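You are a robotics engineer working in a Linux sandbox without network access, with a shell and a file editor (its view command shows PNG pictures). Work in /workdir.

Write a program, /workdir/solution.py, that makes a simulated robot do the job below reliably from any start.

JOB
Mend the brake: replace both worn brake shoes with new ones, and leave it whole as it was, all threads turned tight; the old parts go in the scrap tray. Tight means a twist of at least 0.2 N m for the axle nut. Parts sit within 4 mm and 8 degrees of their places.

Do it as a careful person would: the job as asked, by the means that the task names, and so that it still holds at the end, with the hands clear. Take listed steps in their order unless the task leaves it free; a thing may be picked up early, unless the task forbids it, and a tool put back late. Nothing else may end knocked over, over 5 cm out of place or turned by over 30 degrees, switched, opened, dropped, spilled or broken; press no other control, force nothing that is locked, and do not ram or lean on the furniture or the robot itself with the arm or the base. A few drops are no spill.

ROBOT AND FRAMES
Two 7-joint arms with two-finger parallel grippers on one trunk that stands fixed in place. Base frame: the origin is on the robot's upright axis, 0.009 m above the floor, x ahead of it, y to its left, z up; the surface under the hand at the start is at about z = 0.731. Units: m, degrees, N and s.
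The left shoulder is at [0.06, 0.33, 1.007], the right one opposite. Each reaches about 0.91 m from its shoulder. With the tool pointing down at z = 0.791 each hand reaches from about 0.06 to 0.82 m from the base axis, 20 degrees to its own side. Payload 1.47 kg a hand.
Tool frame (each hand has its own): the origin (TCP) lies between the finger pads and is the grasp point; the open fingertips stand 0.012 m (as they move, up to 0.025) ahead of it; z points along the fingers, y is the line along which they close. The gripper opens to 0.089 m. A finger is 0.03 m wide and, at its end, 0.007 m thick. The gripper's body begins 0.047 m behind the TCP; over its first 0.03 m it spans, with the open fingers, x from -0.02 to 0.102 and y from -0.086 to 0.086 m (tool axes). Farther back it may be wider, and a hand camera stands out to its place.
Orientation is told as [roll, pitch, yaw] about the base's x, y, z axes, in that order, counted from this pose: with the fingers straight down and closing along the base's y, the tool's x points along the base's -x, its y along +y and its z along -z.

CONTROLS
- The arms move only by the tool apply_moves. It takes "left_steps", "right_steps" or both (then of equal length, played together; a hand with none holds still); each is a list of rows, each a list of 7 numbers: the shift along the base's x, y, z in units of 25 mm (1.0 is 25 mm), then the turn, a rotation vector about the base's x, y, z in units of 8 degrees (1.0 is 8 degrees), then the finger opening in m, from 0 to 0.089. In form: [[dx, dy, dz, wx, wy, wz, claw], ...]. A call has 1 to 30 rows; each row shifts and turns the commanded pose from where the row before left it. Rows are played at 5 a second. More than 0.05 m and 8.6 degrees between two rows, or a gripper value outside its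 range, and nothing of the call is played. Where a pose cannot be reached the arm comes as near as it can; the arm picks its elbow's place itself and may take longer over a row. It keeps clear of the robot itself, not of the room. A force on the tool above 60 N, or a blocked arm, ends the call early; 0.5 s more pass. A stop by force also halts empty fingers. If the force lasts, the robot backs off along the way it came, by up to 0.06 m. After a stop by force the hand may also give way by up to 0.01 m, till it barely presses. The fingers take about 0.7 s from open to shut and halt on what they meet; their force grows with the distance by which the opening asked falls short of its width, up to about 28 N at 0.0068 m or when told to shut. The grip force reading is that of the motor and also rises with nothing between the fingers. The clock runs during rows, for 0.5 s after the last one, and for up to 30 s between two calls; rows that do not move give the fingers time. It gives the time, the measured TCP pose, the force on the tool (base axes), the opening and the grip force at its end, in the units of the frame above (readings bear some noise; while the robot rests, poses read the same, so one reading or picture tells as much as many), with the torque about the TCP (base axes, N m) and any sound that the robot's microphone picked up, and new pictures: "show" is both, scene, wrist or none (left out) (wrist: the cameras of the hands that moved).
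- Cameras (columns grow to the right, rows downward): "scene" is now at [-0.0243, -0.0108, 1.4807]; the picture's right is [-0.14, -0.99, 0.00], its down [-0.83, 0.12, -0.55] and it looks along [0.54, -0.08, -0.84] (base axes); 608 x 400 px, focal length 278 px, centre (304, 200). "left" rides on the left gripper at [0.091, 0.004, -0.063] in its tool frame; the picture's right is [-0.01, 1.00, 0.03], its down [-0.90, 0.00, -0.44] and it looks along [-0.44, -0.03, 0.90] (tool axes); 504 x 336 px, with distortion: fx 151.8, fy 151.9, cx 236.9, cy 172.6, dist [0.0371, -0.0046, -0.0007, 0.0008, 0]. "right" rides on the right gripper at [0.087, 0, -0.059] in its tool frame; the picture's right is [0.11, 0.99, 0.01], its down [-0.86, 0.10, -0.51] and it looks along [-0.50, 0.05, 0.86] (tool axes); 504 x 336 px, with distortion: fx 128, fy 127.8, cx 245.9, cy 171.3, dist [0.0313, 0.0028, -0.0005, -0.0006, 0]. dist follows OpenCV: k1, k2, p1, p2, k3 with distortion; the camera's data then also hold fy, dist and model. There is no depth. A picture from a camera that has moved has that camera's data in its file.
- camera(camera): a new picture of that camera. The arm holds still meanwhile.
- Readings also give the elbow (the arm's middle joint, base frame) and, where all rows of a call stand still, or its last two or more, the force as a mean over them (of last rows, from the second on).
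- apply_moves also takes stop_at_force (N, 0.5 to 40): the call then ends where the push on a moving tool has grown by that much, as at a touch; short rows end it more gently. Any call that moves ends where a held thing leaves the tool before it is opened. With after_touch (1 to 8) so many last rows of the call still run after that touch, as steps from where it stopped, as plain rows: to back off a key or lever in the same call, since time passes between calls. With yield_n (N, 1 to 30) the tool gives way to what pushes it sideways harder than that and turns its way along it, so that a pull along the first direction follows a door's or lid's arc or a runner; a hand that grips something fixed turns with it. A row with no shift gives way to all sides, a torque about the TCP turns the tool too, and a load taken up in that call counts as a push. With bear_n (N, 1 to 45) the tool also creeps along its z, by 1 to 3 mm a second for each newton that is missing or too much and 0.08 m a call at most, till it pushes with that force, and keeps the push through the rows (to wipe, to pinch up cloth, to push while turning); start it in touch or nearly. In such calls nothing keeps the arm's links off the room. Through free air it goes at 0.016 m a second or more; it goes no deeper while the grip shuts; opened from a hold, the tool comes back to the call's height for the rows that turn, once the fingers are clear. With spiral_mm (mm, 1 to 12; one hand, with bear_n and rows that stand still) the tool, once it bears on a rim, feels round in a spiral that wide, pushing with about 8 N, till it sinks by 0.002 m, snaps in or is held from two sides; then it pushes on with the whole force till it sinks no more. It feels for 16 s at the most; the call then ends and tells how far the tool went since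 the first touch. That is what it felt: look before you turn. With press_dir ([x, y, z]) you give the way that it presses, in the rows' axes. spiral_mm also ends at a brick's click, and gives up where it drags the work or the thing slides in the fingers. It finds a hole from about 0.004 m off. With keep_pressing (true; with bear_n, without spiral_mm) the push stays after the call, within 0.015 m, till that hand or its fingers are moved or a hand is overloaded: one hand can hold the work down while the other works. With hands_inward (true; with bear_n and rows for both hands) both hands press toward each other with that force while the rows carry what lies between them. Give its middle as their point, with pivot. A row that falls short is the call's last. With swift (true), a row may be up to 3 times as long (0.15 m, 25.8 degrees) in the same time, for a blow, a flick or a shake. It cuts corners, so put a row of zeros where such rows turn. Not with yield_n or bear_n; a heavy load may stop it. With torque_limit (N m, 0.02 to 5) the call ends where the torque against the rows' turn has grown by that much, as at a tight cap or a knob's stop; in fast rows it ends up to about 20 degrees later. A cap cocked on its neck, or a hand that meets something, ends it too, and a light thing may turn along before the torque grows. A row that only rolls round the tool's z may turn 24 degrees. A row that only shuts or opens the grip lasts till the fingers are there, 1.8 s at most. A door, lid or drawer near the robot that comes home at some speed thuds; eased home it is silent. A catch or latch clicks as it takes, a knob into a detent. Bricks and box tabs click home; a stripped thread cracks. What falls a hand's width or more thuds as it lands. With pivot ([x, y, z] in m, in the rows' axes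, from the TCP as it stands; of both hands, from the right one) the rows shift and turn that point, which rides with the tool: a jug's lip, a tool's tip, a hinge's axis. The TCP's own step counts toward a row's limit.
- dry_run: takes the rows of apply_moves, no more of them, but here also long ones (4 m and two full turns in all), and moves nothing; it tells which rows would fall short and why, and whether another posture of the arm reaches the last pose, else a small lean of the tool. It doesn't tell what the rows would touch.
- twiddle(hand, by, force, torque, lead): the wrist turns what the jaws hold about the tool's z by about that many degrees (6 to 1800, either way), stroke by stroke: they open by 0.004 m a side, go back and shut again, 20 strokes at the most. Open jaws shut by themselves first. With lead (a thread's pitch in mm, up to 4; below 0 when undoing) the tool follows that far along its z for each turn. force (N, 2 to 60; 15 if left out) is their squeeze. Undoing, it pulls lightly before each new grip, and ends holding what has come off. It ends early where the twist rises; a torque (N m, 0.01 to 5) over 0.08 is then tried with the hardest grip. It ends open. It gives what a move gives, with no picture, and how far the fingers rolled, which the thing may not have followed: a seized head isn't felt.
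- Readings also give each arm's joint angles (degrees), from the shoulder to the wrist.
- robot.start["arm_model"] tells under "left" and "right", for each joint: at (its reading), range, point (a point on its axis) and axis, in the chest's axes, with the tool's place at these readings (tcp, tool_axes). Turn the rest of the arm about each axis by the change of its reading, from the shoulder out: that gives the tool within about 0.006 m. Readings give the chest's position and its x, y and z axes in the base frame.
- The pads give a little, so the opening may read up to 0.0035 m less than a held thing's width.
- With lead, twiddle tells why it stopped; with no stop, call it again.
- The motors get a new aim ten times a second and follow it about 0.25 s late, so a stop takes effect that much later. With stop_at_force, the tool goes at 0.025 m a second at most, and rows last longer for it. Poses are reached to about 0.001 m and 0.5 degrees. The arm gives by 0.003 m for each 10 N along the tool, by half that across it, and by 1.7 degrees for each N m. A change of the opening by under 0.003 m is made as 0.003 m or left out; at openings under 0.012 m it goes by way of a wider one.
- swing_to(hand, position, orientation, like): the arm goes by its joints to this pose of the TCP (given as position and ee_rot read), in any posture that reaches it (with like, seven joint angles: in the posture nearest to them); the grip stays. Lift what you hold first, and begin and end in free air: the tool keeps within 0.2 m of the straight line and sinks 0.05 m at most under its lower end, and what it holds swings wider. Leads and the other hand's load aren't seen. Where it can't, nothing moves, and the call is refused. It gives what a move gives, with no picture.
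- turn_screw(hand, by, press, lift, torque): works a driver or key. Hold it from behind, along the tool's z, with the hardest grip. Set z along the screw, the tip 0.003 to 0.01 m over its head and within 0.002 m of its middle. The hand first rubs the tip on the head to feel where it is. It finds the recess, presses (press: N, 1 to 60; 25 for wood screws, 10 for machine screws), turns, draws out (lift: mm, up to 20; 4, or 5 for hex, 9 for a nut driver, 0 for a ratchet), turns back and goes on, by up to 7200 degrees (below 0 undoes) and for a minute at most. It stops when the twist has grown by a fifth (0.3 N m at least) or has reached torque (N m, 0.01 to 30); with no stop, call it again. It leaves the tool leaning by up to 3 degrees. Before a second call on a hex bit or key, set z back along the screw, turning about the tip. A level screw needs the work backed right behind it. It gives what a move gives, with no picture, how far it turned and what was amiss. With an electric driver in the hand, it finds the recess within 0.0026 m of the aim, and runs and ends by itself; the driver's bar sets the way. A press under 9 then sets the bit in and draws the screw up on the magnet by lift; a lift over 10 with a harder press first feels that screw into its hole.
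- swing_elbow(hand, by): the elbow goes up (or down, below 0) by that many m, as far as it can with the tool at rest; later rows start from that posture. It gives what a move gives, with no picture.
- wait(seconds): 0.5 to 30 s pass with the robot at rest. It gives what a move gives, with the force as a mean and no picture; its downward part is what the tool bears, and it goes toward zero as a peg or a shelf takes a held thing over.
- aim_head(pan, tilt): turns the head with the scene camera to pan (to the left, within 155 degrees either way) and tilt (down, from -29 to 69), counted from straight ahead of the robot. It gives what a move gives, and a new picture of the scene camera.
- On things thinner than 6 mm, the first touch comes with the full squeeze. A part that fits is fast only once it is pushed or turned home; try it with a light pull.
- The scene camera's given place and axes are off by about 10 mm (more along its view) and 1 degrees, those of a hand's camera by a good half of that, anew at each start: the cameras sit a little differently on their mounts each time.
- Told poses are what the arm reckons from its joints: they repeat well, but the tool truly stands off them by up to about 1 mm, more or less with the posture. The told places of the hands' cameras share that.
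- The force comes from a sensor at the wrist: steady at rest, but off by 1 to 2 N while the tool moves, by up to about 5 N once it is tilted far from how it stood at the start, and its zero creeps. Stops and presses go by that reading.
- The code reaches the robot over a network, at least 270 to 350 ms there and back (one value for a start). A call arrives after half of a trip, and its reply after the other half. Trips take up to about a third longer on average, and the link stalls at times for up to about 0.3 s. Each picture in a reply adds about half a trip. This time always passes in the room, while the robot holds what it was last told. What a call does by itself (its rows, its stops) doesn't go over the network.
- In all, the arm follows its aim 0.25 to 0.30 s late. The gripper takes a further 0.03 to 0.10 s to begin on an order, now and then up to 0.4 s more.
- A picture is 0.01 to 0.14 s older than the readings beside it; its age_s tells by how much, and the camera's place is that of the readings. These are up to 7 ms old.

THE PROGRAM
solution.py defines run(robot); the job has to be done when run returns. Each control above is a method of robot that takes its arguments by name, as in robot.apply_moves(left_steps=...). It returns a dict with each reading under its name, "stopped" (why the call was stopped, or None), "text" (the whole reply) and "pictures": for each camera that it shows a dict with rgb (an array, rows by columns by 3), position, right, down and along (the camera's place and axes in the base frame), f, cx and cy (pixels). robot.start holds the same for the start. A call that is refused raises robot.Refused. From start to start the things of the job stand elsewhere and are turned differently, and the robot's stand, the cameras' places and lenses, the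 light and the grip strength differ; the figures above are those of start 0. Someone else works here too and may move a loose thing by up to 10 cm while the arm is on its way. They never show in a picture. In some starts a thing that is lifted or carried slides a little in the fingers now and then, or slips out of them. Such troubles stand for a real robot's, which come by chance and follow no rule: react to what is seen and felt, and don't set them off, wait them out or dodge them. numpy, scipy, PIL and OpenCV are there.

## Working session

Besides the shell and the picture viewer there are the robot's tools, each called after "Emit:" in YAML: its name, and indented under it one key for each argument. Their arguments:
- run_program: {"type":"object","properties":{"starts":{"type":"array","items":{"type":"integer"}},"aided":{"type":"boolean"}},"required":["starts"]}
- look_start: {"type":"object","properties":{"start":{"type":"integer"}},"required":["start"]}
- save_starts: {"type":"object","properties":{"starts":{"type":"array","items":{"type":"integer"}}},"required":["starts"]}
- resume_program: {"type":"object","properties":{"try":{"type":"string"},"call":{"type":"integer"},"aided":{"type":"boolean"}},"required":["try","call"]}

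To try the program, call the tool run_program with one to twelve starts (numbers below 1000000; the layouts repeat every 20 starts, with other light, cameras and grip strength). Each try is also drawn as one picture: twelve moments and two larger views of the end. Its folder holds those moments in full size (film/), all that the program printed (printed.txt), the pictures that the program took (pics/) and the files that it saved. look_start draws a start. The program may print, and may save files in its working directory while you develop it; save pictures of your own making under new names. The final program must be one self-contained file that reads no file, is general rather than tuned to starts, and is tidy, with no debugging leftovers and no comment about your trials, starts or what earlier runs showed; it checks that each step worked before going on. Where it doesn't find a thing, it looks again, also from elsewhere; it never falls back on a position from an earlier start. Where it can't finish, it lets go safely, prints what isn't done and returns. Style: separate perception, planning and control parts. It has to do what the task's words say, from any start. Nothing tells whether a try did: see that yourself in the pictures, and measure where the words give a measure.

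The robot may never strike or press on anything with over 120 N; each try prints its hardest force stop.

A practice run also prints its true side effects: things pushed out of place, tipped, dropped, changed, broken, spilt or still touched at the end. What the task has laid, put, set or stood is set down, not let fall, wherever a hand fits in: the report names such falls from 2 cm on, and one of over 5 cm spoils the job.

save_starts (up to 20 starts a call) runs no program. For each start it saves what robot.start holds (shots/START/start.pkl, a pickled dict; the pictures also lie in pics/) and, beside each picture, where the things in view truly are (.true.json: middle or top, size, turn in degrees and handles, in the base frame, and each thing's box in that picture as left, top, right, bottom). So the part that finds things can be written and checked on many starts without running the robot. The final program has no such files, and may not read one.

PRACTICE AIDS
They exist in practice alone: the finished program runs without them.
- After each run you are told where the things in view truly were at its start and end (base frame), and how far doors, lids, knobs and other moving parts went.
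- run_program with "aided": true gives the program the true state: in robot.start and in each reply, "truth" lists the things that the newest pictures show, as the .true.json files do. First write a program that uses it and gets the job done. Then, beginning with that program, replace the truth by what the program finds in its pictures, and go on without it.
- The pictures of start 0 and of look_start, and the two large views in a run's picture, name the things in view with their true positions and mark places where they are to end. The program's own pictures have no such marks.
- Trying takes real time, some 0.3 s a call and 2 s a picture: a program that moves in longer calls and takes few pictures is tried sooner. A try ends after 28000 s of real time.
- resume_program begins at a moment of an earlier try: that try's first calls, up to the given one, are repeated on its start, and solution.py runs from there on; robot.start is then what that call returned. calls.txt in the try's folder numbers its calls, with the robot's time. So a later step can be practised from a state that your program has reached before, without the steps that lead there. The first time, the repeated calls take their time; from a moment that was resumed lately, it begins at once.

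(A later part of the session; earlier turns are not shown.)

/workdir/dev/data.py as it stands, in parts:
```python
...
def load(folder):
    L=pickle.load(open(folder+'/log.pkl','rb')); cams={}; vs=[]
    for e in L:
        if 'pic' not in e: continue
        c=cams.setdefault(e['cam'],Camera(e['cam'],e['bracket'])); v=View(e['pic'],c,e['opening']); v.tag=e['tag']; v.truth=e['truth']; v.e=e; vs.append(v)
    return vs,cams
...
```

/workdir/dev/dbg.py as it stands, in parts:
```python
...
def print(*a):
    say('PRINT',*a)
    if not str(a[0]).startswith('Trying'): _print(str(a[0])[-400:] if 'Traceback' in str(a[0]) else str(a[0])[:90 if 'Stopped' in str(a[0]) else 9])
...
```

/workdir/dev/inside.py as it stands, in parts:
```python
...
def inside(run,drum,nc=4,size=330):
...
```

Emit:
run_program:
  starts: [300,301,302,303,304,305,306,307,308,309,310,311]

```text
start 300: the program ran to its end; ended at 1541 s after 472 calls; force stops 0; side effects: none; picture: runs/048_start300/film.png
truly, at the start (base frame, m): new brake shoe middle [0.349, -0.26, 0.743], turned -124.0 degrees; new brake shoe middle [0.379, -0.156, 0.743], turned -112.0 degrees; ribbed alloy drum middle [0.483, 0.0, 0.797], turned -92.0 degrees; axle washer middle [0.483, 0.0, 0.83], turned -92.0 degrees; axle nut middle [0.483, 0.0, 0.84], turned 61.0 degrees; scrap top [0.485, 0.204, 0.735], turned -104.0 degrees; cylinder barrel middle [0.336, -0.381, 0.77], turned -101.0 degrees; scrap tray middle [0.485, 0.204, 0.744], turned -104.0 degrees; cylinder head middle [0.513, -0.348, 0.753], turned -82.0 degrees
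truly, at the end (base frame, m): ribbed alloy drum middle [0.484, 0.001, 0.797], turned -92.0 degrees; axle washer middle [0.484, 0.0, 0.83], turned -61.0 degrees; axle nut middle [0.483, 0.0, 0.838], turned -16.0 degrees; worn brake shoe middle [0.496, 0.253, 0.746], turned -106.0 degrees; worn brake shoe middle [0.478, 0.166, 0.746], turned -110.0 degrees; scrap top [0.485, 0.204, 0.735], turned -104.0 degrees; head washer middle [0.333, -0.493, 0.762], turned -92.0 degrees; head washer middle [0.332, -0.541, 0.762], turned -92.0 degrees; cylinder barrel middle [0.336, -0.381, 0.77], turned -101.0 degrees; head washer middle [0.33, -0.589, 0.762], turned -92.0 degrees; spark plug middle [0.38, -0.59, 0.773], turned -92.0 degrees; reed valve middle [0.378, -0.686, 0.753], turned -92.0 degrees; cylinder head middle [0.513, -0.348, 0.753], turned -82.0 degrees
Trying again: the new left shoe is not where it was.
The brake has its new shoes and is closed tight; the worn shoes lie in the scrap tray.

start 301: the program ran to its end; ended at 1220 s after 387 calls; force stops 0; side effects: none; picture: runs/048_start301/film.png
truly, at the start (base frame, m): new brake shoe middle [0.562, -0.286, 0.756], turned -84.0 degrees; new brake shoe middle [0.393, -0.12, 0.756], turned -82.0 degrees; ribbed alloy drum middle [0.508, -0.027, 0.81], turned -95.0 degrees; axle washer middle [0.508, -0.027, 0.844], turned -95.0 degrees; axle nut middle [0.508, -0.027, 0.854], turned 36.0 degrees; scrap top [0.519, 0.182, 0.748], turned -109.0 degrees; cylinder barrel middle [0.379, -0.347, 0.784], turned -92.0 degrees; scrap tray middle [0.519, 0.182, 0.759], turned -109.0 degrees
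truly, at the end (base frame, m): ribbed alloy drum middle [0.509, -0.026, 0.81], turned -96.0 degrees; axle washer middle [0.508, -0.027, 0.844], turned 55.0 degrees; axle nut middle [0.508, -0.027, 0.852], turned 50.0 degrees; worn brake shoe middle [0.534, 0.22, 0.76], turned 74.0 degrees; worn brake shoe middle [0.507, 0.144, 0.76], turned 69.0 degrees; scrap top [0.52, 0.182, 0.748], turned -109.0 degrees; head washer middle [0.326, -0.509, 0.776], turned -95.0 degrees; head washer middle [0.321, -0.557, 0.776], turned -95.0 degrees; head washer middle [0.317, -0.605, 0.776], turned -95.0 degrees; spark plug middle [0.367, -0.609, 0.787], turned -95.0 degrees; cylinder barrel middle [0.379, -0.347, 0.784], turned -92.0 degrees; cylinder head middle [0.503, -0.462, 0.766], turned -115.0 degrees; reed valve middle [0.358, -0.705, 0.766], turned -95.0 degrees
The brake has its new shoes and is closed tight; the worn shoes lie in the scrap tray.

start 302: the program ran to its end; ended at 1391 s after 443 calls; force stops 0; side effects: none; picture: runs/048_start302/film.png
truly, at the start (base frame, m): new brake shoe middle [0.482, -0.306, 0.752], turned -54.0 degrees; new brake shoe middle [0.454, -0.206, 0.752], turned -88.0 degrees; ribbed alloy drum middle [0.433, -0.068, 0.805], turned -90.0 degrees; axle washer middle [0.433, -0.068, 0.838], turned -90.0 degrees; axle nut middle [0.433, -0.068, 0.848], turned -51.0 degrees; scrap top [0.424, 0.139, 0.744], turned -98.0 degrees; cylinder barrel middle [0.285, -0.468, 0.78], turned -78.0 degrees; scrap tray middle [0.424, 0.139, 0.754], turned -98.0 degrees; cylinder head middle [0.54, -0.471, 0.762], turned -67.0 degrees; brake leaflet middle [0.69, -0.141, 0.864], turned -100.0 degrees; dowel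 pin middle [0.347, -0.565, 0.764], turned -90.0 degrees; head washer middle [0.297, -0.565, 0.772], turned -90.0 degrees
truly, at the end (base frame, m): ribbed alloy drum middle [0.433, -0.067, 0.805], turned -90.0 degrees; axle washer middle [0.433, -0.067, 0.838], turned -2.0 degrees; axle nut middle [0.433, -0.068, 0.846], turned 164.0 degrees; worn brake shoe middle [0.416, 0.09, 0.756], turned -102.0 degrees; worn brake shoe middle [0.429, 0.188, 0.756], turned 89.0 degrees; scrap top [0.425, 0.139, 0.744], turned -98.0 degrees; cylinder barrel middle [0.285, -0.468, 0.78], turned -78.0 degrees; head washer middle [0.297, -0.565, 0.772], turned -90.0 degrees; head washer middle [0.297, -0.613, 0.772], turned -90.0 degrees; head washer middle [0.297, -0.661, 0.772], turned -90.0 degrees; spark plug middle [0.347, -0.661, 0.783], turned -90.0 degrees; cylinder head middle [0.54, -0.471, 0.762], turned -67.0 degrees; reed valve middle [0.347, -0.757, 0.762], turned -90.0 degrees
Trying again: the drum slipped out of the fingers.
The brake has its new shoes and is closed tight; the worn shoes lie in the scrap tray.

start 303: the program ran to its end; ended at 1295 s after 413 calls; force stops 0; side effects: none; picture: runs/048_start303/film.png
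truly, at the start (base frame, m): new brake shoe middle [0.406, -0.155, 0.759], turned -119.0 degrees; new brake shoe middle [0.471, -0.047, 0.759], turned -70.0 degrees; ribbed alloy drum middle [0.546, 0.099, 0.812], turned -89.0 degrees; axle washer middle [0.546, 0.099, 0.845], turned -89.0 degrees; axle nut middle [0.546, 0.099, 0.854], turned 44.0 degrees; scrap top [0.52, 0.312, 0.751], turned -100.0 degrees; cylinder barrel middle [0.446, -0.278, 0.788], turned -64.0 degrees; cylinder head middle [0.613, -0.223, 0.769], turned -74.0 degrees; head washer middle [0.415, -0.4, 0.779], turned -89.0 degrees; scrap tray middle [0.52, 0.312, 0.761], turned -100.0 degrees; head washer middle [0.415, -0.448, 0.779], turned -89.0 degrees
truly, at the end (base frame, m): ribbed alloy drum middle [0.546, 0.099, 0.812], turned -89.0 degrees; axle washer middle [0.546, 0.099, 0.845], turned 1.0 degrees; axle nut middle [0.546, 0.099, 0.852], turned -157.0 degrees; worn brake shoe middle [0.512, 0.264, 0.763], turned 77.0 degrees; worn brake shoe middle [0.524, 0.353, 0.763], turned 87.0 degrees; scrap top [0.52, 0.312, 0.751], turned -100.0 degrees; head washer middle [0.416, -0.496, 0.779], turned -89.0 degrees; head washer middle [0.415, -0.448, 0.779], turned -89.0 degrees; head washer middle [0.415, -0.4, 0.779], turned -89.0 degrees; spark plug middle [0.466, -0.495, 0.79], turned -89.0 degrees; dowel pin middle [0.465, -0.447, 0.771], turned -89.0 degrees; dowel pin middle [0.465, -0.399, 0.771], turned -89.0 degrees; reed valve middle [0.467, -0.591, 0.769], turned -89.0 degrees; cylinder barrel middle [0.446, -0.278, 0.788], turned -64.0 degrees; scrap tray middle [0.52, 0.312, 0.761], turned -100.0 degrees
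The brake has its new shoes and is closed tight; the worn shoes lie in the scrap tray.

start 304: the program ran to its end; ended at 1214 s after 400 calls; force stops 0; side effects: none; picture: runs/048_start304/film.png
truly, at the start (base frame, m): new brake shoe middle [0.457, -0.208, 0.752], turned 76.0 degrees; new brake shoe middle [0.603, -0.104, 0.752], turned -65.0 degrees; ribbed alloy drum middle [0.576, 0.042, 0.807], turned -94.0 degrees; axle washer middle [0.576, 0.042, 0.84], turned -94.0 degrees; axle nut middle [0.576, 0.042, 0.852], turned -80.0 degrees; scrap top [0.587, 0.241, 0.745], turned -91.0 degrees; scrap tray middle [0.587, 0.241, 0.756], turned -91.0 degrees; cylinder barrel middle [0.454, -0.335, 0.783], turned -94.0 degrees
truly, at the end (base frame, m): ribbed alloy drum middle [0.575, 0.042, 0.807], turned -94.0 degrees; axle washer middle [0.576, 0.042, 0.84], turned -94.0 degrees; axle nut middle [0.576, 0.042, 0.848], turned 145.0 degrees; worn brake shoe middle [0.587, 0.191, 0.757], turned 90.0 degrees; worn brake shoe middle [0.587, 0.292, 0.757], turned 84.0 degrees; scrap top [0.587, 0.241, 0.745], turned -91.0 degrees; head washer middle [0.403, -0.492, 0.772], turned -94.0 degrees; head washer middle [0.399, -0.54, 0.772], turned -94.0 degrees; head washer middle [0.406, -0.444, 0.772], turned -94.0 degrees; spark plug middle [0.449, -0.544, 0.783], turned -94.0 degrees; dowel pin middle [0.456, -0.448, 0.765], turned -94.0 degrees; cylinder barrel middle [0.454, -0.335, 0.783], turned -94.0 degrees; reed valve middle [0.443, -0.639, 0.763], turned -94.0 degrees
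The brake has its new shoes and is closed tight; the worn shoes lie in the scrap tray.

start 305: the program ran to its end; ended at 1783 s after 457 calls; force stops 0; side effects: none; picture: runs/048_start305/film.png
truly, at the start (base frame, m): new brake shoe middle [0.481, -0.27, 0.745], turned 139.0 degrees; new brake shoe middle [0.462, -0.156, 0.745], turned -95.0 degrees; ribbed alloy drum middle [0.48, -0.046, 0.796], turned -99.0 degrees; axle washer middle [0.48, -0.046, 0.827], turned -99.0 degrees; axle nut middle [0.48, -0.046, 0.836], turned -124.0 degrees; scrap top [0.498, 0.154, 0.737], turned -107.0 degrees; cylinder head middle [0.502, -0.444, 0.756], turned -85.0 degrees; cylinder barrel middle [0.358, -0.43, 0.772], turned -64.0 degrees; scrap tray middle [0.498, 0.154, 0.747], turned -107.0 degrees; dowel pin middle [0.321, -0.524, 0.758], turned -99.0 degrees; head washer middle [0.271, -0.517, 0.765], turned -99.0 degrees; dowel pin middle [0.313, -0.572, 0.758], turned -99.0 degrees; brake leaflet middle [0.795, -0.091, 0.86], turned -90.0 degrees; head washer middle [0.264, -0.564, 0.765], turned -99.0 degrees; spark plug middle [0.306, -0.619, 0.776], turned -99.0 degrees
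truly, at the end (base frame, m): ribbed alloy drum middle [0.48, -0.046, 0.796], turned -99.0 degrees; axle washer middle [0.48, -0.046, 0.827], turned -69.0 degrees; axle nut middle [0.48, -0.046, 0.835], turned -21.0 degrees; worn brake shoe middle [0.516, 0.202, 0.749], turned 70.0 degrees; worn brake shoe middle [0.485, 0.107, 0.749], turned -99.0 degrees; scrap top [0.498, 0.154, 0.737], turned -107.0 degrees; head washer middle [0.271, -0.517, 0.765], turned -99.0 degrees; cylinder barrel middle [0.358, -0.43, 0.772], turned -64.0 degrees; head washer middle [0.264, -0.564, 0.765], turned -99.0 degrees; spark plug middle [0.306, -0.619, 0.776], turned -99.0 degrees; head washer middle [0.257, -0.612, 0.765], turned -99.0 degrees; cylinder head middle [0.502, -0.444, 0.756], turned -85.0 degrees; reed valve middle [0.292, -0.714, 0.756], turned -99.0 degrees
Trying again: the fingers have lost the nut.
The brake has its new shoes and is closed tight; the worn shoes lie in the scrap tray.

start 306: the program ran to its end; ended at 1236 s after 401 calls; force stops 0; side effects: none; picture: runs/048_start306/film.png
truly, at the start (base frame, m): new brake shoe middle [0.547, -0.081, 0.761], turned 25.0 degrees; new brake shoe middle [0.429, 0.016, 0.761], turned -70.0 degrees; ribbed alloy drum middle [0.498, 0.147, 0.814], turned -79.0 degrees; axle washer middle [0.498, 0.147, 0.846], turned -79.0 degrees; axle nut middle [0.498, 0.147, 0.856], turned 37.0 degrees; scrap top [0.468, 0.346, 0.753], turned -94.0 degrees; cylinder barrel middle [0.472, -0.208, 0.788], turned -62.0 degrees; scrap tray middle [0.468, 0.346, 0.763], turned -94.0 degrees; head washer middle [0.462, -0.367, 0.781], turned -79.0 degrees; cylinder head middle [0.642, -0.268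, 0.771], turned -117.0 degrees
truly, at the end (base frame, m): ribbed alloy drum middle [0.499, 0.148, 0.814], turned -78.0 degrees; axle washer middle [0.498, 0.148, 0.846], turned -139.0 degrees; axle nut middle [0.498, 0.147, 0.854], turned 21.0 degrees; worn brake shoe middle [0.471, 0.393, 0.765], turned -93.0 degrees; worn brake shoe middle [0.481, 0.321, 0.765], turned 87.0 degrees; scrap top [0.468, 0.346, 0.753], turned -94.0 degrees; head washer middle [0.481, -0.461, 0.781], turned -79.0 degrees; head washer middle [0.472, -0.414, 0.781], turned -79.0 degrees; head washer middle [0.462, -0.367, 0.781], turned -79.0 degrees; spark plug middle [0.53, -0.451, 0.792], turned -79.0 degrees; dowel pin middle [0.521, -0.404, 0.773], turned -79.0 degrees; scrap tray middle [0.468, 0.346, 0.763], turned -94.0 degrees; reed valve middle [0.549, -0.545, 0.771], turned -79.0 degrees
The brake has its new shoes and is closed tight; the worn shoes lie in the scrap tray.

start 307: the program ran to its end; ended at 1317 s after 436 calls; force stops 0; side effects: none; picture: runs/048_start307/film.png
truly, at the start (base frame, m): new brake shoe middle [0.592, -0.2, 0.743], turned -106.0 degrees; new brake shoe middle [0.467, -0.095, 0.743], turned -89.0 degrees; ribbed alloy drum middle [0.564, 0.056, 0.796], turned -103.0 degrees; axle washer middle [0.564, 0.056, 0.829], turned -103.0 degrees; axle nut middle [0.564, 0.056, 0.84], turned 119.0 degrees; scrap top [0.586, 0.255, 0.735], turned -91.0 degrees; scrap tray middle [0.586, 0.255, 0.746], turned -91.0 degrees; cylinder barrel middle [0.372, -0.247, 0.769], turned -56.0 degrees; head washer middle [0.323, -0.4, 0.763], turned -103.0 degrees
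truly, at the end (base frame, m): ribbed alloy drum middle [0.564, 0.056, 0.796], turned -103.0 degrees; axle washer middle [0.564, 0.056, 0.829], turned -12.0 degrees; axle nut middle [0.564, 0.056, 0.837], turned 141.0 degrees; worn brake shoe middle [0.588, 0.295, 0.747], turned 92.0 degrees; worn brake shoe middle [0.584, 0.216, 0.747], turned 88.0 degrees; scrap top [0.586, 0.255, 0.735], turned -91.0 degrees; head washer middle [0.302, -0.493, 0.763], turned -103.0 degrees; spark plug middle [0.351, -0.504, 0.774], turned -103.0 degrees; head washer middle [0.312, -0.446, 0.763], turned -103.0 degrees; head washer middle [0.323, -0.4, 0.763], turned -103.0 degrees; reed valve middle [0.33, -0.598, 0.753], turned -103.0 degrees; cylinder barrel middle [0.372, -0.247, 0.769], turned -56.0 degrees; cylinder head middle [0.536, -0.383, 0.753], turned -97.0 degrees
The brake has its new shoes and is closed tight; the worn shoes lie in the scrap tray.

start 308: the program ran to its end; ended at 1313 s after 425 calls; force stops 0; side effects: none; picture: runs/048_start308/film.png
truly, at the start (base frame, m): new brake shoe middle [0.641, -0.199, 0.756], turned -83.0 degrees; new brake shoe middle [0.659, -0.059, 0.756], turned -93.0 degrees; ribbed alloy drum middle [0.655, 0.073, 0.81], turned -75.0 degrees; axle washer middle [0.655, 0.073, 0.844], turned -75.0 degrees; axle nut middle [0.655, 0.073, 0.855], turned -110.0 degrees; scrap top [0.612, 0.273, 0.748], turned -63.0 degrees; scrap tray middle [0.612, 0.273, 0.757], turned -63.0 degrees; cylinder barrel middle [0.63, -0.344, 0.781], turned -71.0 degrees
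truly, at the end (base frame, m): ribbed alloy drum middle [0.655, 0.074, 0.81], turned -75.0 degrees; axle washer middle [0.655, 0.074, 0.844], turned -75.0 degrees; axle nut middle [0.655, 0.073, 0.852], turned -102.0 degrees; worn brake shoe middle [0.595, 0.31, 0.76], turned 106.0 degrees; worn brake shoe middle [0.629, 0.235, 0.76], turned 117.0 degrees; scrap top [0.612, 0.273, 0.748], turned -63.0 degrees
The brake has its new shoes and is closed tight; the worn shoes lie in the scrap tray.

start 309: the program ran to its end; ended at 1223 s after 405 calls; force stops 0; side effects: none; picture: runs/048_start309/film.png
truly, at the start (base frame, m): new brake shoe middle [0.532, -0.266, 0.748], turned 76.0 degrees; new brake shoe middle [0.31, -0.119, 0.748], turned -65.0 degrees; ribbed alloy drum middle [0.401, -0.002, 0.8], turned -91.0 degrees; axle washer middle [0.401, -0.002, 0.833], turned -91.0 degrees; axle nut middle [0.401, -0.002, 0.842], turned 44.0 degrees; scrap top [0.396, 0.218, 0.741], turned -91.0 degrees; scrap tray middle [0.396, 0.218, 0.75], turned -91.0 degrees; cylinder barrel middle [0.275, -0.378, 0.777], turned -71.0 degrees; brake leaflet middle [0.683, 0.045, 0.864], turned -81.0 degrees
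truly, at the end (base frame, m): ribbed alloy drum middle [0.402, -0.002, 0.8], turned -91.0 degrees; axle washer middle [0.402, -0.002, 0.833], turned -96.0 degrees; axle nut middle [0.401, -0.002, 0.84], turned 70.0 degrees; worn brake shoe middle [0.399, 0.267, 0.752], turned 93.0 degrees; worn brake shoe middle [0.398, 0.167, 0.752], turned -92.0 degrees; scrap top [0.396, 0.218, 0.741], turned -91.0 degrees; head washer middle [0.26, -0.497, 0.769], turned -91.0 degrees; head washer middle [0.259, -0.545, 0.769], turned -91.0 degrees; cylinder barrel middle [0.275, -0.378, 0.777], turned -71.0 degrees; spark plug middle [0.309, -0.594, 0.78], turned -91.0 degrees; head washer middle [0.259, -0.593, 0.769], turned -91.0 degrees; reed valve middle [0.308, -0.69, 0.759], turned -91.0 degrees; cylinder head middle [0.512, -0.424, 0.759], turned -66.0 degrees
truly, parts that move: light switch rocker turns from -7 (shut) to 7 (open) degrees: 7 at the start, 7 to 7 on the way, 7 at the end
The brake has its new shoes and is closed tight; the worn shoes lie in the scrap tray.

start 310: the program ran to its end; ended at 1295 s after 423 calls; force stops 0; side effects: none; picture: runs/048_start310/film.png
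truly, at the start (base frame, m): new brake shoe middle [0.676, -0.208, 0.742], turned 10.0 degrees; new brake shoe middle [0.585, -0.107, 0.742], turned -64.0 degrees; ribbed alloy drum middle [0.609, 0.016, 0.796], turned -75.0 degrees; axle washer middle [0.609, 0.016, 0.829], turned -75.0 degrees; axle nut middle [0.609, 0.016, 0.84], turned -84.0 degrees; scrap top [0.568, 0.218, 0.735], turned -73.0 degrees; cylinder barrel middle [0.581, -0.359, 0.77], turned -108.0 degrees; scrap tray middle [0.568, 0.218, 0.745], turned -73.0 degrees
truly, at the end (base frame, m): ribbed alloy drum middle [0.609, 0.015, 0.796], turned -75.0 degrees; axle washer middle [0.609, 0.016, 0.829], turned -15.0 degrees; axle nut middle [0.609, 0.016, 0.837], turned -146.0 degrees; worn brake shoe middle [0.553, 0.265, 0.747], turned -73.0 degrees; worn brake shoe middle [0.583, 0.17, 0.747], turned -77.0 degrees; scrap top [0.568, 0.218, 0.735], turned -73.0 degrees
The brake has its new shoes and is closed tight; the worn shoes lie in the scrap tray.

start 311: the program ran to its end; ended at 1280 s after 387 calls; force stops 0; side effects: none; picture: runs/048_start311/film.png
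truly, at the start (base frame, m): new brake shoe middle [0.514, -0.4, 0.761], turned 108.0 degrees; new brake shoe middle [0.441, -0.276, 0.761], turned -74.0 degrees; ribbed alloy drum middle [0.512, -0.137, 0.815], turned -102.0 degrees; axle washer middle [0.512, -0.137, 0.848], turned -102.0 degrees; axle nut middle [0.512, -0.137, 0.858], turned -146.0 degrees; scrap top [0.567, 0.062, 0.753], turned -103.0 degrees; cylinder barrel middle [0.309, -0.497, 0.788], turned -117.0 degrees; cylinder head middle [0.535, -0.517, 0.771], turned -55.0 degrees; dowel pin middle [0.326, -0.606, 0.773], turned -102.0 degrees; head washer middle [0.277, -0.596, 0.78], turned -102.0 degrees; dowel pin middle [0.316, -0.653, 0.773], turned -102.0 degrees; head washer middle [0.267, -0.643, 0.78], turned -102.0 degrees; scrap tray middle [0.567, 0.062, 0.763], turned -103.0 degrees
truly, at the end (base frame, m): ribbed alloy drum middle [0.513, -0.137, 0.815], turned -102.0 degrees; axle washer middle [0.513, -0.138, 0.848], turned -72.0 degrees; axle nut middle [0.512, -0.137, 0.856], turned -145.0 degrees; worn brake shoe middle [0.56, 0.015, 0.765], turned 80.0 degrees; worn brake shoe middle [0.578, 0.112, 0.765], turned 76.0 degrees; scrap top [0.567, 0.062, 0.753], turned -103.0 degrees; cylinder barrel middle [0.309, -0.497, 0.788], turned -117.0 degrees; head washer middle [0.277, -0.596, 0.78], turned -102.0 degrees; head washer middle [0.267, -0.643, 0.78], turned -102.0 degrees; head washer middle [0.257, -0.69, 0.78], turned -102.0 degrees; spark plug middle [0.306, -0.7, 0.792], turned -102.0 degrees; cylinder head middle [0.535, -0.517, 0.771], turned -55.0 degrees; reed valve middle [0.287, -0.794, 0.771], turned -102.0 degrees
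The brake has its new shoes and is closed tight; the worn shoes lie in the scrap tray.
```

```bash
cd /workdir/dev; cat inside.py; python - <<'EOF'
from inside import inside
inside('048',{300:(0.483,0.0,0.797),301:(0.508,-0.027,0.81),302:(0.433,-0.068,0.805),303:(0.546,0.099,0.812),304:(0.576,0.042,0.807),305:(0.48,-0.046,0.796),306:(0.498,0.147,0.814),307:(0.564,0.056,0.796),308:(0.655,0.073,0.81),309:(0.401,-0.002,0.8),310:(0.609,0.016,0.796),311:(0.512,-0.137,0.815)})
EOF
tail -100 ../runs/048_start305/calls.txt | awk '{printf "%s:%s:%s  ",$1,$2,$4}'; ls ../runs/048_start305 ../runs/048_start305/film; ls ../runs/048_start305/pics | tail -30
```

```text
import json,cv2,numpy as np,glob,sys
def inside(run,drum,nc=4,size=330):
    ims=[]
    for s,d in drum.items():
        c=[]
        for f in sorted(glob.glob(f'/workdir/runs/{run}_start{s}/pics/*.json')):
            j=json.load(open(f)); p=np.array(j['position'])-d
            if np.hypot(*p[:2])<0.11 and 0.08<p[2]<0.112:
                im=cv2.imread(f[:-4]+'png')
                v=np.array(d)-(0,0,.015)-j['position']; u=np.array([v@j['right'],v@j['down']])/(v@j['along'])*j['f']+(j['cx'],j['cy'])
                h=j['f']*0.62; z=size/(2*h)
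                im=cv2.warpAffine(im,np.array([[z,0,-(u[0]-h)*z],[0,z,-(u[1]-h*.85)*z]]),(size,size),flags=cv2.INTER_CUBIC)
                m=im[size//4:size*3//5,size//3:size*2//3].astype(float)
                if (m[...,2]>1.7*m[...,1]+10).mean()>0.03: c.append((f,im))
        f,im=c[-1]
        im=((im/255)**0.75*255).astype('u1'); cv2.putText(im,f'{s} {f.split("/")[-1][:-5]}',(4,16),0,0.55,(0,255,255),1); ims.append(im)
    while len(ims)%nc: ims.append(ims[0]*0)
    cv2.imwrite('/workdir/dev/m.png',np.vstack([np.hstack(ims[i:i+nc]) for i in range(0,len(ims),nc)]))
358:1033.5:apply_moves  359:1035.8:apply_moves  360:1037.0:apply_moves  361:1037.4:camera  362:1039.3:apply_moves  363:1044.5:apply_moves  364:1046.0:apply_moves  365:1047.5:apply_moves  366:1049.2:apply_moves  367:1049.5:camera  368:1051.2:apply_moves  369:1053.3:swing_to  370:1054.6:apply_moves  371:1054.9:camera  372:1060.8:apply_moves  373:1061.1:camera  374:1062.5:apply_moves  375:1065.3:apply_moves  376:1066.4:apply_moves  377:1068.1:apply_moves  378:1070.3:apply_moves  379:1079.2:apply_moves  380:1082.3:apply_moves  381:1083.6:apply_moves  382:1084.0:camera  383:1085.6:apply_moves  384:1088.0:apply_moves  385:1089.5:apply_moves  386:1097.3:apply_moves  387:1136.0:twiddle  388:1137.2:apply_moves  389:1176.7:twiddle  390:1177.8:apply_moves  391:1216.9:twiddle  392:1218.0:apply_moves  393:1257.1:twiddle  394:1258.2:apply_moves  395:1286.8:twiddle  396:1288.3:apply_moves  397:1289.8:apply_moves  398:1291.2:apply_moves  399:1293.7:swing_to  400:1296.3:swing_to  401:1299.3:swing_to  402:1302.4:swing_to  403:1304.1:apply_moves  404:1304.4:camera  405:1307.0:swing_to  406:1307.3:camera  407:1309.9:swing_to  408:1310.2:camera  409:1312.8:swing_to  410:1313.1:camera  411:1315.7:swing_to  412:1316.0:camera  413:1327.7:swing_to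  414:1329.4:apply_moves  415:1329.8:camera  416:1331.8:apply_moves  417:1332.2:camera  418:1333.5:apply_moves  419:1336.4:apply_moves  420:1404.1:twiddle  421:1405.2:apply_moves  422:1463.8:twiddle  423:1464.9:apply_moves  424:1524.9:twiddle  425:1525.9:apply_moves  426:1558.2:twiddle  427:1559.5:apply_moves  428:1561.1:apply_moves  429:1565.3:apply_moves  430:1566.6:apply_moves  431:1566.9:camera  432:1568.7:apply_moves  433:1570.8:apply_moves  434:1572.3:apply_moves  435:1573.8:apply_moves  436:1580.9:apply_moves  437:1610.5:twiddle  438:1611.6:apply_moves  439:1649.6:twiddle  440:1650.7:apply_moves  441:1689.3:twiddle  442:1690.3:apply_moves  443:1728.9:twiddle  444:1729.9:apply_moves  445:1763.4:twiddle  446:1764.9:apply_moves  447:1766.0:apply_moves  448:1767.5:apply_moves  449:1768.9:apply_moves  450:1769.3:camera  451:1770.7:apply_moves  452:1772.3:swing_to  453:1774.0:swing_to  454:1777.4:swing_to  455:1779.3:apply_moves  456:1779.6:camera  457:1782.8:swing_to  ../runs/048_start305:
calls.txt
film
film.png
pics
printed.txt
solution.py

../runs/048_start305/film:
00_0s.png
01_33s.png
02_61s.png
03_121s.png
04_157s.png
05_406s.png
06_509s.png
07_699s.png
08_865s.png
09_1217s.png
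10_1525s.png
11_1783s.png
403_left.json
403_left.png
409_left.json
409_left.png
413_left.json
413_left.png
415_left.json
415_left.png
425_left.json
425_left.png
450_right.json
450_right.png
452_right.json
452_right.png
454_right.json
454_right.png
456_right.json
456_right.png
458_right.json
458_right.png
461_right.json
461_right.png
463_right.json
463_right.png
479_right.json
479_right.png
500_right.json
500_right.png
506_left.json
506_left.png
```

View /workdir/dev/m.png

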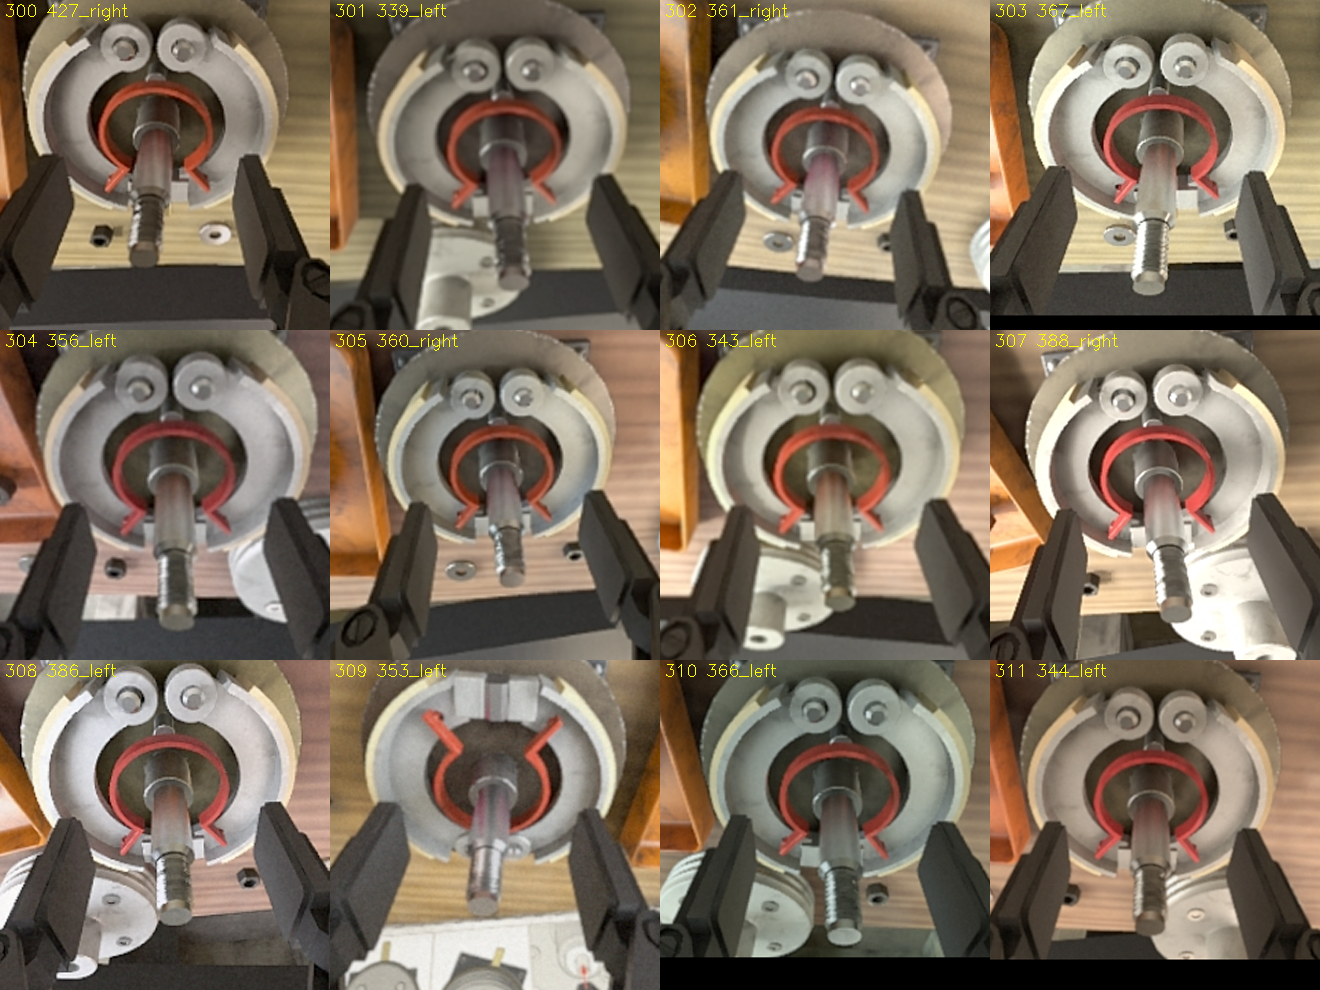

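```bash
cd /workdir; cp solution.py dev/final_048.py; cat > solution.py <<'EOF'
def run(robot):
    print(robot.start["text"])
    print("STOP:", robot.start.get("stopped"))
    robot.camera(camera="right")
    robot.camera(camera="left")
EOF
```

```text
(no output)
```

Emit:
resume_program:
  try: "048_start305"
  call: 395

```text
start 305: the program ran to its end; ended at 1288 s after 2 calls; force stops 0; side effects: the hand isn't clear of bk drum; picture: runs/049_start305/film.png
truly, at the start (base frame, m): new brake shoe middle [0.481, -0.27, 0.745], turned 139.0 degrees; new brake shoe middle [0.462, -0.156, 0.745], turned -95.0 degrees; ribbed alloy drum middle [0.48, -0.046, 0.796], turned -99.0 degrees; axle washer middle [0.48, -0.046, 0.827], turned -99.0 degrees; axle nut middle [0.48, -0.046, 0.836], turned -124.0 degrees; scrap top [0.498, 0.154, 0.737], turned -107.0 degrees; cylinder head middle [0.502, -0.444, 0.756], turned -85.0 degrees; cylinder barrel middle [0.358, -0.43, 0.772], turned -64.0 degrees; scrap tray middle [0.498, 0.154, 0.747], turned -107.0 degrees; dowel pin middle [0.321, -0.524, 0.758], turned -99.0 degrees; head washer middle [0.271, -0.517, 0.765], turned -99.0 degrees; dowel pin middle [0.313, -0.572, 0.758], turned -99.0 degrees; brake leaflet middle [0.795, -0.091, 0.86], turned -90.0 degrees; head washer middle [0.264, -0.564, 0.765], turned -99.0 degrees; spark plug middle [0.306, -0.619, 0.776], turned -99.0 degrees
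truly, at the end (base frame, m): ribbed alloy drum middle [0.48, -0.046, 0.796], turned -99.0 degrees; axle washer middle [0.48, -0.046, 0.827], turned -69.0 degrees; axle nut middle [0.48, -0.046, 0.835], turned -81.0 degrees; worn brake shoe middle [0.516, 0.202, 0.749], turned 70.0 degrees; worn brake shoe middle [0.485, 0.107, 0.749], turned -99.0 degrees; scrap top [0.498, 0.154, 0.737], turned -107.0 degrees; scrap tray middle [0.498, 0.154, 0.747], turned -107.0 degrees; brake leaflet middle [0.795, -0.091, 0.86], turned -90.0 degrees; head washer middle [0.271, -0.517, 0.765], turned -99.0 degrees; cylinder barrel middle [0.358, -0.43, 0.772], turned -64.0 degrees; head washer middle [0.264, -0.564, 0.765], turned -99.0 degrees; spark plug middle [0.306, -0.619, 0.776], turned -99.0 degrees; head washer middle [0.257, -0.612, 0.765], turned -99.0 degrees; cylinder head middle [0.502, -0.444, 0.756], turned -85.0 degrees; reed valve middle [0.292, -0.714, 0.756], turned -99.0 degrees
time_s: 1286.8
left_position: [0.4791, -0.0465, 0.865]
left_ee_rot: [-0.1, -0.4, 67.0]
left_force: [-0.5, -0.3, -0.1]
left_mean force: [-0.83, 0.0, 0.93]
left_torque: [-0.06, -0.17, 0.0]
left_gripper_width: 0.0105
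left_finger_force: 28.1
left_joint angles: [18.3, 26.4, 27.3, 102.5, -15.0, 54.8, -61.1]
left_elbow: [0.2161, 0.253, 1.249]
right_position: [0.2998, -0.4902, 1.0974]
right_ee_rot: [0.1, -0.1, -150.0]
right_force: [0.0, 0.1, 0.1]
right_mean force: [0.14, 0.18, 0.18]
right_torque: [-0.03, 0.0, 0.01]
right_gripper_width: 0.0657
right_finger_force: 0.2
right_joint angles: [-33.3, -36.5, -0.2, 127.7, -0.3, 88.7, -63.4]
right_elbow: [-0.0511, -0.2581, 1.274]
chest position: [-0.0, 0.0, 1.0071]
chest axes: [[1.0, 0.0, 0.0], [0.0, 1.0, 0.0], [0.0, 0.0, 1.0]]
head pan, tilt: [0.1, 54.1]
fingers rolled: 263.0
strokes: 3
stopped: the grip shut on nothing
STOP: the grip shut on nothing
```

```bash
cd /workdir; cp dev/final_048.py solution.py; tail -32 runs/047_start213/moves.txt | cut -c1-200; grep -n "AXLE_TOP\|NUT_LEVEL" dev/src/10_shapes.py; grep -n -A4 "def finger_reach" dev/src/*.py
```

```text
377 look_from/grip/_play apply_moves l rows 2 aim [420.  -87.2 911.8] pos [420.6 -87.3 912. ] rot [0.0, -0.2, 171.3] J [ 50  18  -1 102   0  59  40] F [0.5, 0.3, -0.3] w 0.0385 | left joints allow a t
379 feel/move/_play apply_moves l rows 23 aim [420.1 -86.9 797.5] pos [420.  -87.5 796.8] rot [0.0, -0.2, 171.3] J [ 49  28   0 108   0  43  40] F [0.5, 0.7, 0.0] w 0.0385 | left joints allow a turn a
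381 pick_up/move/_play apply_moves l rows 1 aim [420.  -87.3 797.1] pos [420.1 -87.3 796. ] rot [0.0, -0.2, 171.8] J [ 49  28   0 109   0  43  41] F [0.3, 0.5, -0.4] w 0.0385 | left joints allow a tur
382 feel/move/_play apply_moves l rows 10 aim [420.  -87.3 769.1] pos [419.8 -87.5 768.4] rot [0.0, -0.2, 171.8] J [ 49  32   0 109   0  40  41] F [0.2, 0.2, 0.0] w 0.0385 | left joints allow a turn a
383 pick_up/move/_play apply_moves l rows 1 aim [420.  -87.3 769.8] pos [419.8 -87.4 768.5] rot [0.0, -0.2, 171.8] J [ 49  31   0 109   0  40  41] F [0.1, 0.3, 0.0] w 0.0385 | left joints allow a turn
384 take/grip/_play apply_moves l rows 2 aim [420.  -87.3 769.8] pos [419.9 -87.4 769.6] rot [0.0, -0.2, 171.8] J [ 49  31   0 109   0  40  41] F [0.1, 0.2, -0.1] w 0.0176 | left joints allow a turn a
385 feel/move/_play apply_moves l rows 5 aim [420.  -87.3 794.4] pos [419.9 -87.4 793.7] rot [0.0, -0.2, 171.8] J [ 49  28   0 109   0  43  41] F [0.4, 0.3, -0.5] w 0.0176 | left joints allow a turn a
386 bring/move/_play apply_moves l rows 30 aim [537.5  -1.2 894.5] pos [537.   -1.6 893.7] rot [0.1, 0.1, -172.5] J [40 25 -6 96  3 59 40] F [0.5, 0.2, -0.1] w 0.0176 | left joints allow a turn about 
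387 feel/move/_play apply_moves l rows 2 aim [537.5  -1.2 888.2] pos [537.1  -1.9 887.4] rot [0.1, 0.1, -172.6] J [40 26 -6 96  3 58 40] F [0.4, 0.2, -0.3] w 0.0176 | left joints allow a turn about th
389 insert/move/_play apply_moves l rows 1 aim [536.4  -0.6 885.3] pos [536.3  -0.7 885. ] rot [0.1, 0.1, -172.6] J [40 25 -6 97  3 58 40] F [0.9, 0.6, -0.5] w 0.0176 | left joints allow a turn about 
390 feel/move/_play apply_moves l rows 17 aim [536.4  -0.6 861.1] pos [537.2  -1.5 875.9] rot [0.1, 0.1, -172.6] J [39 26 -5 97  3 56 40] F [0.6, 0.3, -0.1] w 0.0176 | left joints allow a turn about t
391 feel/move/_play apply_moves l rows 10 aim [536.4  -0.6 861.1] pos [537.2  -1.5 875.9] rot [0.1, 0.1, -172.6] J [39 26 -5 97  3 56 40] F [0.9, 0.2, -0.3] w 0.0176 | left joints allow a turn about t
392 lower/seek/_play apply_moves l rows 4 aim [537.2  -1.5 875.9] pos [537.2  -1.7 874.9] rot [0.2, 0.1, -172.9] J [39 26 -5 98  3 56 40] F [0.6, 0.3, 0.0] w 0.0176 | left joints allow a turn about th
393 insert/screw_on/twiddle twiddle l rows 0 aim [537.2  -1.7 874.9] pos [537.5  -1.4 872.6] rot [-0.5, -0.1, 6.8] J [   9   30   31   98  -17   57 -128] F [0.4, 0.5, -0.7] w 0.0279 | fingers rolled: 
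394 centre_on_axle/move/_play apply_moves l rows 1 aim [536.6  -0.7 872.6] pos [536.3  -0.6 872.7] rot [0.0, -0.2, 6.8] J [   9   30   30   98  -18   58 -127] F [0.5, 0.3, -0.6] w 0.0279 | left joints
395 insert/screw_on/twiddle twiddle l rows 0 aim [536.6  -0.7 872.6] pos [537.3  -1.4 871.5] rot [-0.2, -0.6, 6.7] J [   7   30   34   98  -20   57 -126] F [0.1, 0.5, -0.3] w 0.0279 | fingers rolled: 
396 centre_on_axle/move/_play apply_moves l rows 1 aim [536.6  -0.7 871.5] pos [536.5  -0.3 871.2] rot [0.0, 0.2, 6.7] J [   7   31   34   97  -19   58 -126] F [0.4, 0.2, -0.4] w 0.0279 | left joints 
397 insert/screw_on/twiddle twiddle l rows 0 aim [536.6  -0.7 871.5] pos [537.7  -1.7 870.2] rot [0.3, -0.1, 5.8] J [   6   32   35   97  -21   59 -126] F [0.3, 0.5, -0.3] w 0.0279 | fingers rolled: 5
398 centre_on_axle/move/_play apply_moves l rows 1 aim [536.6  -0.7 870.2] pos [536.7  -0.7 870. ] rot [0.3, -0.1, 5.8] J [   6   31   35   97  -21   58 -126] F [0.1, 0.1, -0.2] w 0.0279 | left joints
399 insert/screw_on/twiddle twiddle l rows 0 aim [536.6  -0.7 870.2] pos [537.7  -1.6 867.7] rot [0.2, -0.1, 5.9] J [   5   32   36   97  -22   58 -126] F [0.7, 0.2, -0.3] w 0.0279 | fingers rolled: 5
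400 centre_on_axle/move/_play apply_moves l rows 1 aim [536.6  -0.7 867.7] pos [536.7  -0.7 867.8] rot [0.2, -0.1, 5.9] J [   5   32   36   97  -21   58 -126] F [0.4, 0.1, -0.2] w 0.0279 | left joints
401 insert/screw_on/twiddle twiddle l rows 0 aim [536.6  -0.7 867.7] pos [537.6  -1.6 867. ] rot [0.1, -0.1, 150.6] J [25 27 11 98 -6 56  9] F [0.8, 0.1, -0.1] w 0.0279 | fingers rolled: 78.0 strokes:
402 tighten/grip/_play apply_moves l rows 2 aim [537.6  -1.6 867. ] pos [537.6  -1.6 867. ] rot [0.1, 0.0, 150.7] J [25 27 11 98 -6 56  9] F [0.5, 0.4, 0.2] w 0.0176 | left joints allow a turn about t
403 tighten/move/_play apply_moves l rows 1 aim [537.6  -1.6 867. ] pos [537.7  -1.6 867. ] rot [0.1, 0.0, 149.7] J [25 27 11 98 -6 56  8] F [0.4, 0.2, -0.2] w 0.018 | left joints allow a turn about t
404 tighten/move/_play apply_moves l rows 1 aim [537.6  -1.6 867. ] pos [537.7  -1.7 867. ] rot [0.1, 0.0, 148.4] J [25 27 11 98 -6 56  7] F [0.1, -0.1, -0.2] w 0.018 | left joints allow a turn about 
405 release/grip/_play apply_moves l rows 2 aim [537.6  -1.6 867. ] pos [537.8  -1.7 867. ] rot [0.1, 0.0, 147.8] J [25 27 12 98 -6 56  6] F [0.5, 0.4, -0.2] w 0.0279 | left joints allow a turn about 
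406 release/move/_play apply_moves l rows 4 aim [537.7  -1.6 897. ] pos [537.5  -2.1 897. ] rot [0.1, 0.0, 147.8] J [25 25 12 95 -6 60  6] F [0.5, 0.4, -0.1] w 0.0279 | left joints allow a turn about 
408 rise/move/_play apply_moves l rows 1 aim [537.7  -1.6 911.8] pos [537.9  -1.4 911.5] rot [0.1, -0.1, 147.8] J [25 24 12 94 -6 62  6] F [0.5, 0.4, -0.2] w 0.0279 | left joints allow a turn about th
409 send/travel/swing swing_to l rows 0 aim [517.1 112.8 925.1] pos [517.4 113.5 925.5] rot [-0.1, 16.5, 155.9] J [ 23   0   2 130  -1  34   2] F [1.2, 0.0, -0.5] w 0.0279 | 
410 send/travel/swing swing_to l rows 0 aim [473.8 210.8 938.5] pos [473.5 211.1 938.5] rot [0.2, 33.1, 164.4] J [ 17 -22  -2 158  -2  10   2] F [1.1, -0.3, -1.0] w 0.0279 | 
411 look_from/grip/_play apply_moves l rows 2 aim [473.8 210.8 938.5] pos [473.6 211.1 938.4] rot [0.2, 33.0, 164.3] J [ 17 -22  -2 158  -2  10   2] F [1.1, -0.2, -1.0] w 0.0889 | left joints allow a 
413 retire/travel/swing swing_to l rows 0 aim [ 299.7  490.  1096.8] pos [ 299.6  490.  1096.9] rot [-0.1, 0.2, 149.8] J [-34 -37   0 128   0  89 -64] F [0.8, 0.2, -0.2] w 0.0889 | 
138:SHOE_LEVEL, SPRING_LEVEL, DRUM_LEVEL, WASHER_LEVEL, NUT_LEVEL, AXLE_TOP = 34.0, 41.5, 34.9, 97.4, 102.4, 117.5
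151:    Prism(disc(5.0), 96, AXLE_TOP)], spacing=2)
168:    Prism(disc(10.5), NUT_LEVEL, AXLE_TOP - 1.5, drawn=False)], spacing=2.5)
dev/src/10_shapes.py:200:def finger_reach(opening):
dev/src/10_shapes.py-201-    """How far the fingertips stand ahead of the TCP."""
dev/src/10_shapes.py-202-    return float(np.interp(opening, (0, 0.008, 0.018, 0.03, 0.04, 0.05, 0.07, 0.089),
dev/src/10_shapes.py-203-                           (0.025, 0.0257, 0.0258, 0.0256, 0.0247, 0.0234, 0.0192, 0.0125)))
dev/src/10_shapes.py-204-
```

```bash
cd /workdir; python - <<'EOF'
import cv2,numpy as np,json
fs=['413_left','415_left','425_left']
ims=[]
for f in fs:
    j=json.load(open(f'runs/048_start305/pics/{f}.json')); print(f,j['position'])
    im=cv2.imread(f'runs/048_start305/pics/{f}.png'); ims.append(cv2.resize(im[120:300,150:330],None,fx=2.6,fy=2.6,interpolation=cv2.INTER_CUBIC))
import glob
f=sorted(glob.glob('runs/048_start305/pics/479*.png'))[0]
ims.append(cv2.resize(cv2.imread(f)[120:300,150:330],None,fx=2.6,fy=2.6,interpolation=cv2.INTER_CUBIC))
cv2.imwrite('dev/m.png',np.hstack(ims[1:]))
EOF
```

```text
413_left [0.4092, -0.1425, 0.9641]
415_left [0.4087, -0.1425, 0.8494]
425_left [0.5154, -0.1302, 0.9397]
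```

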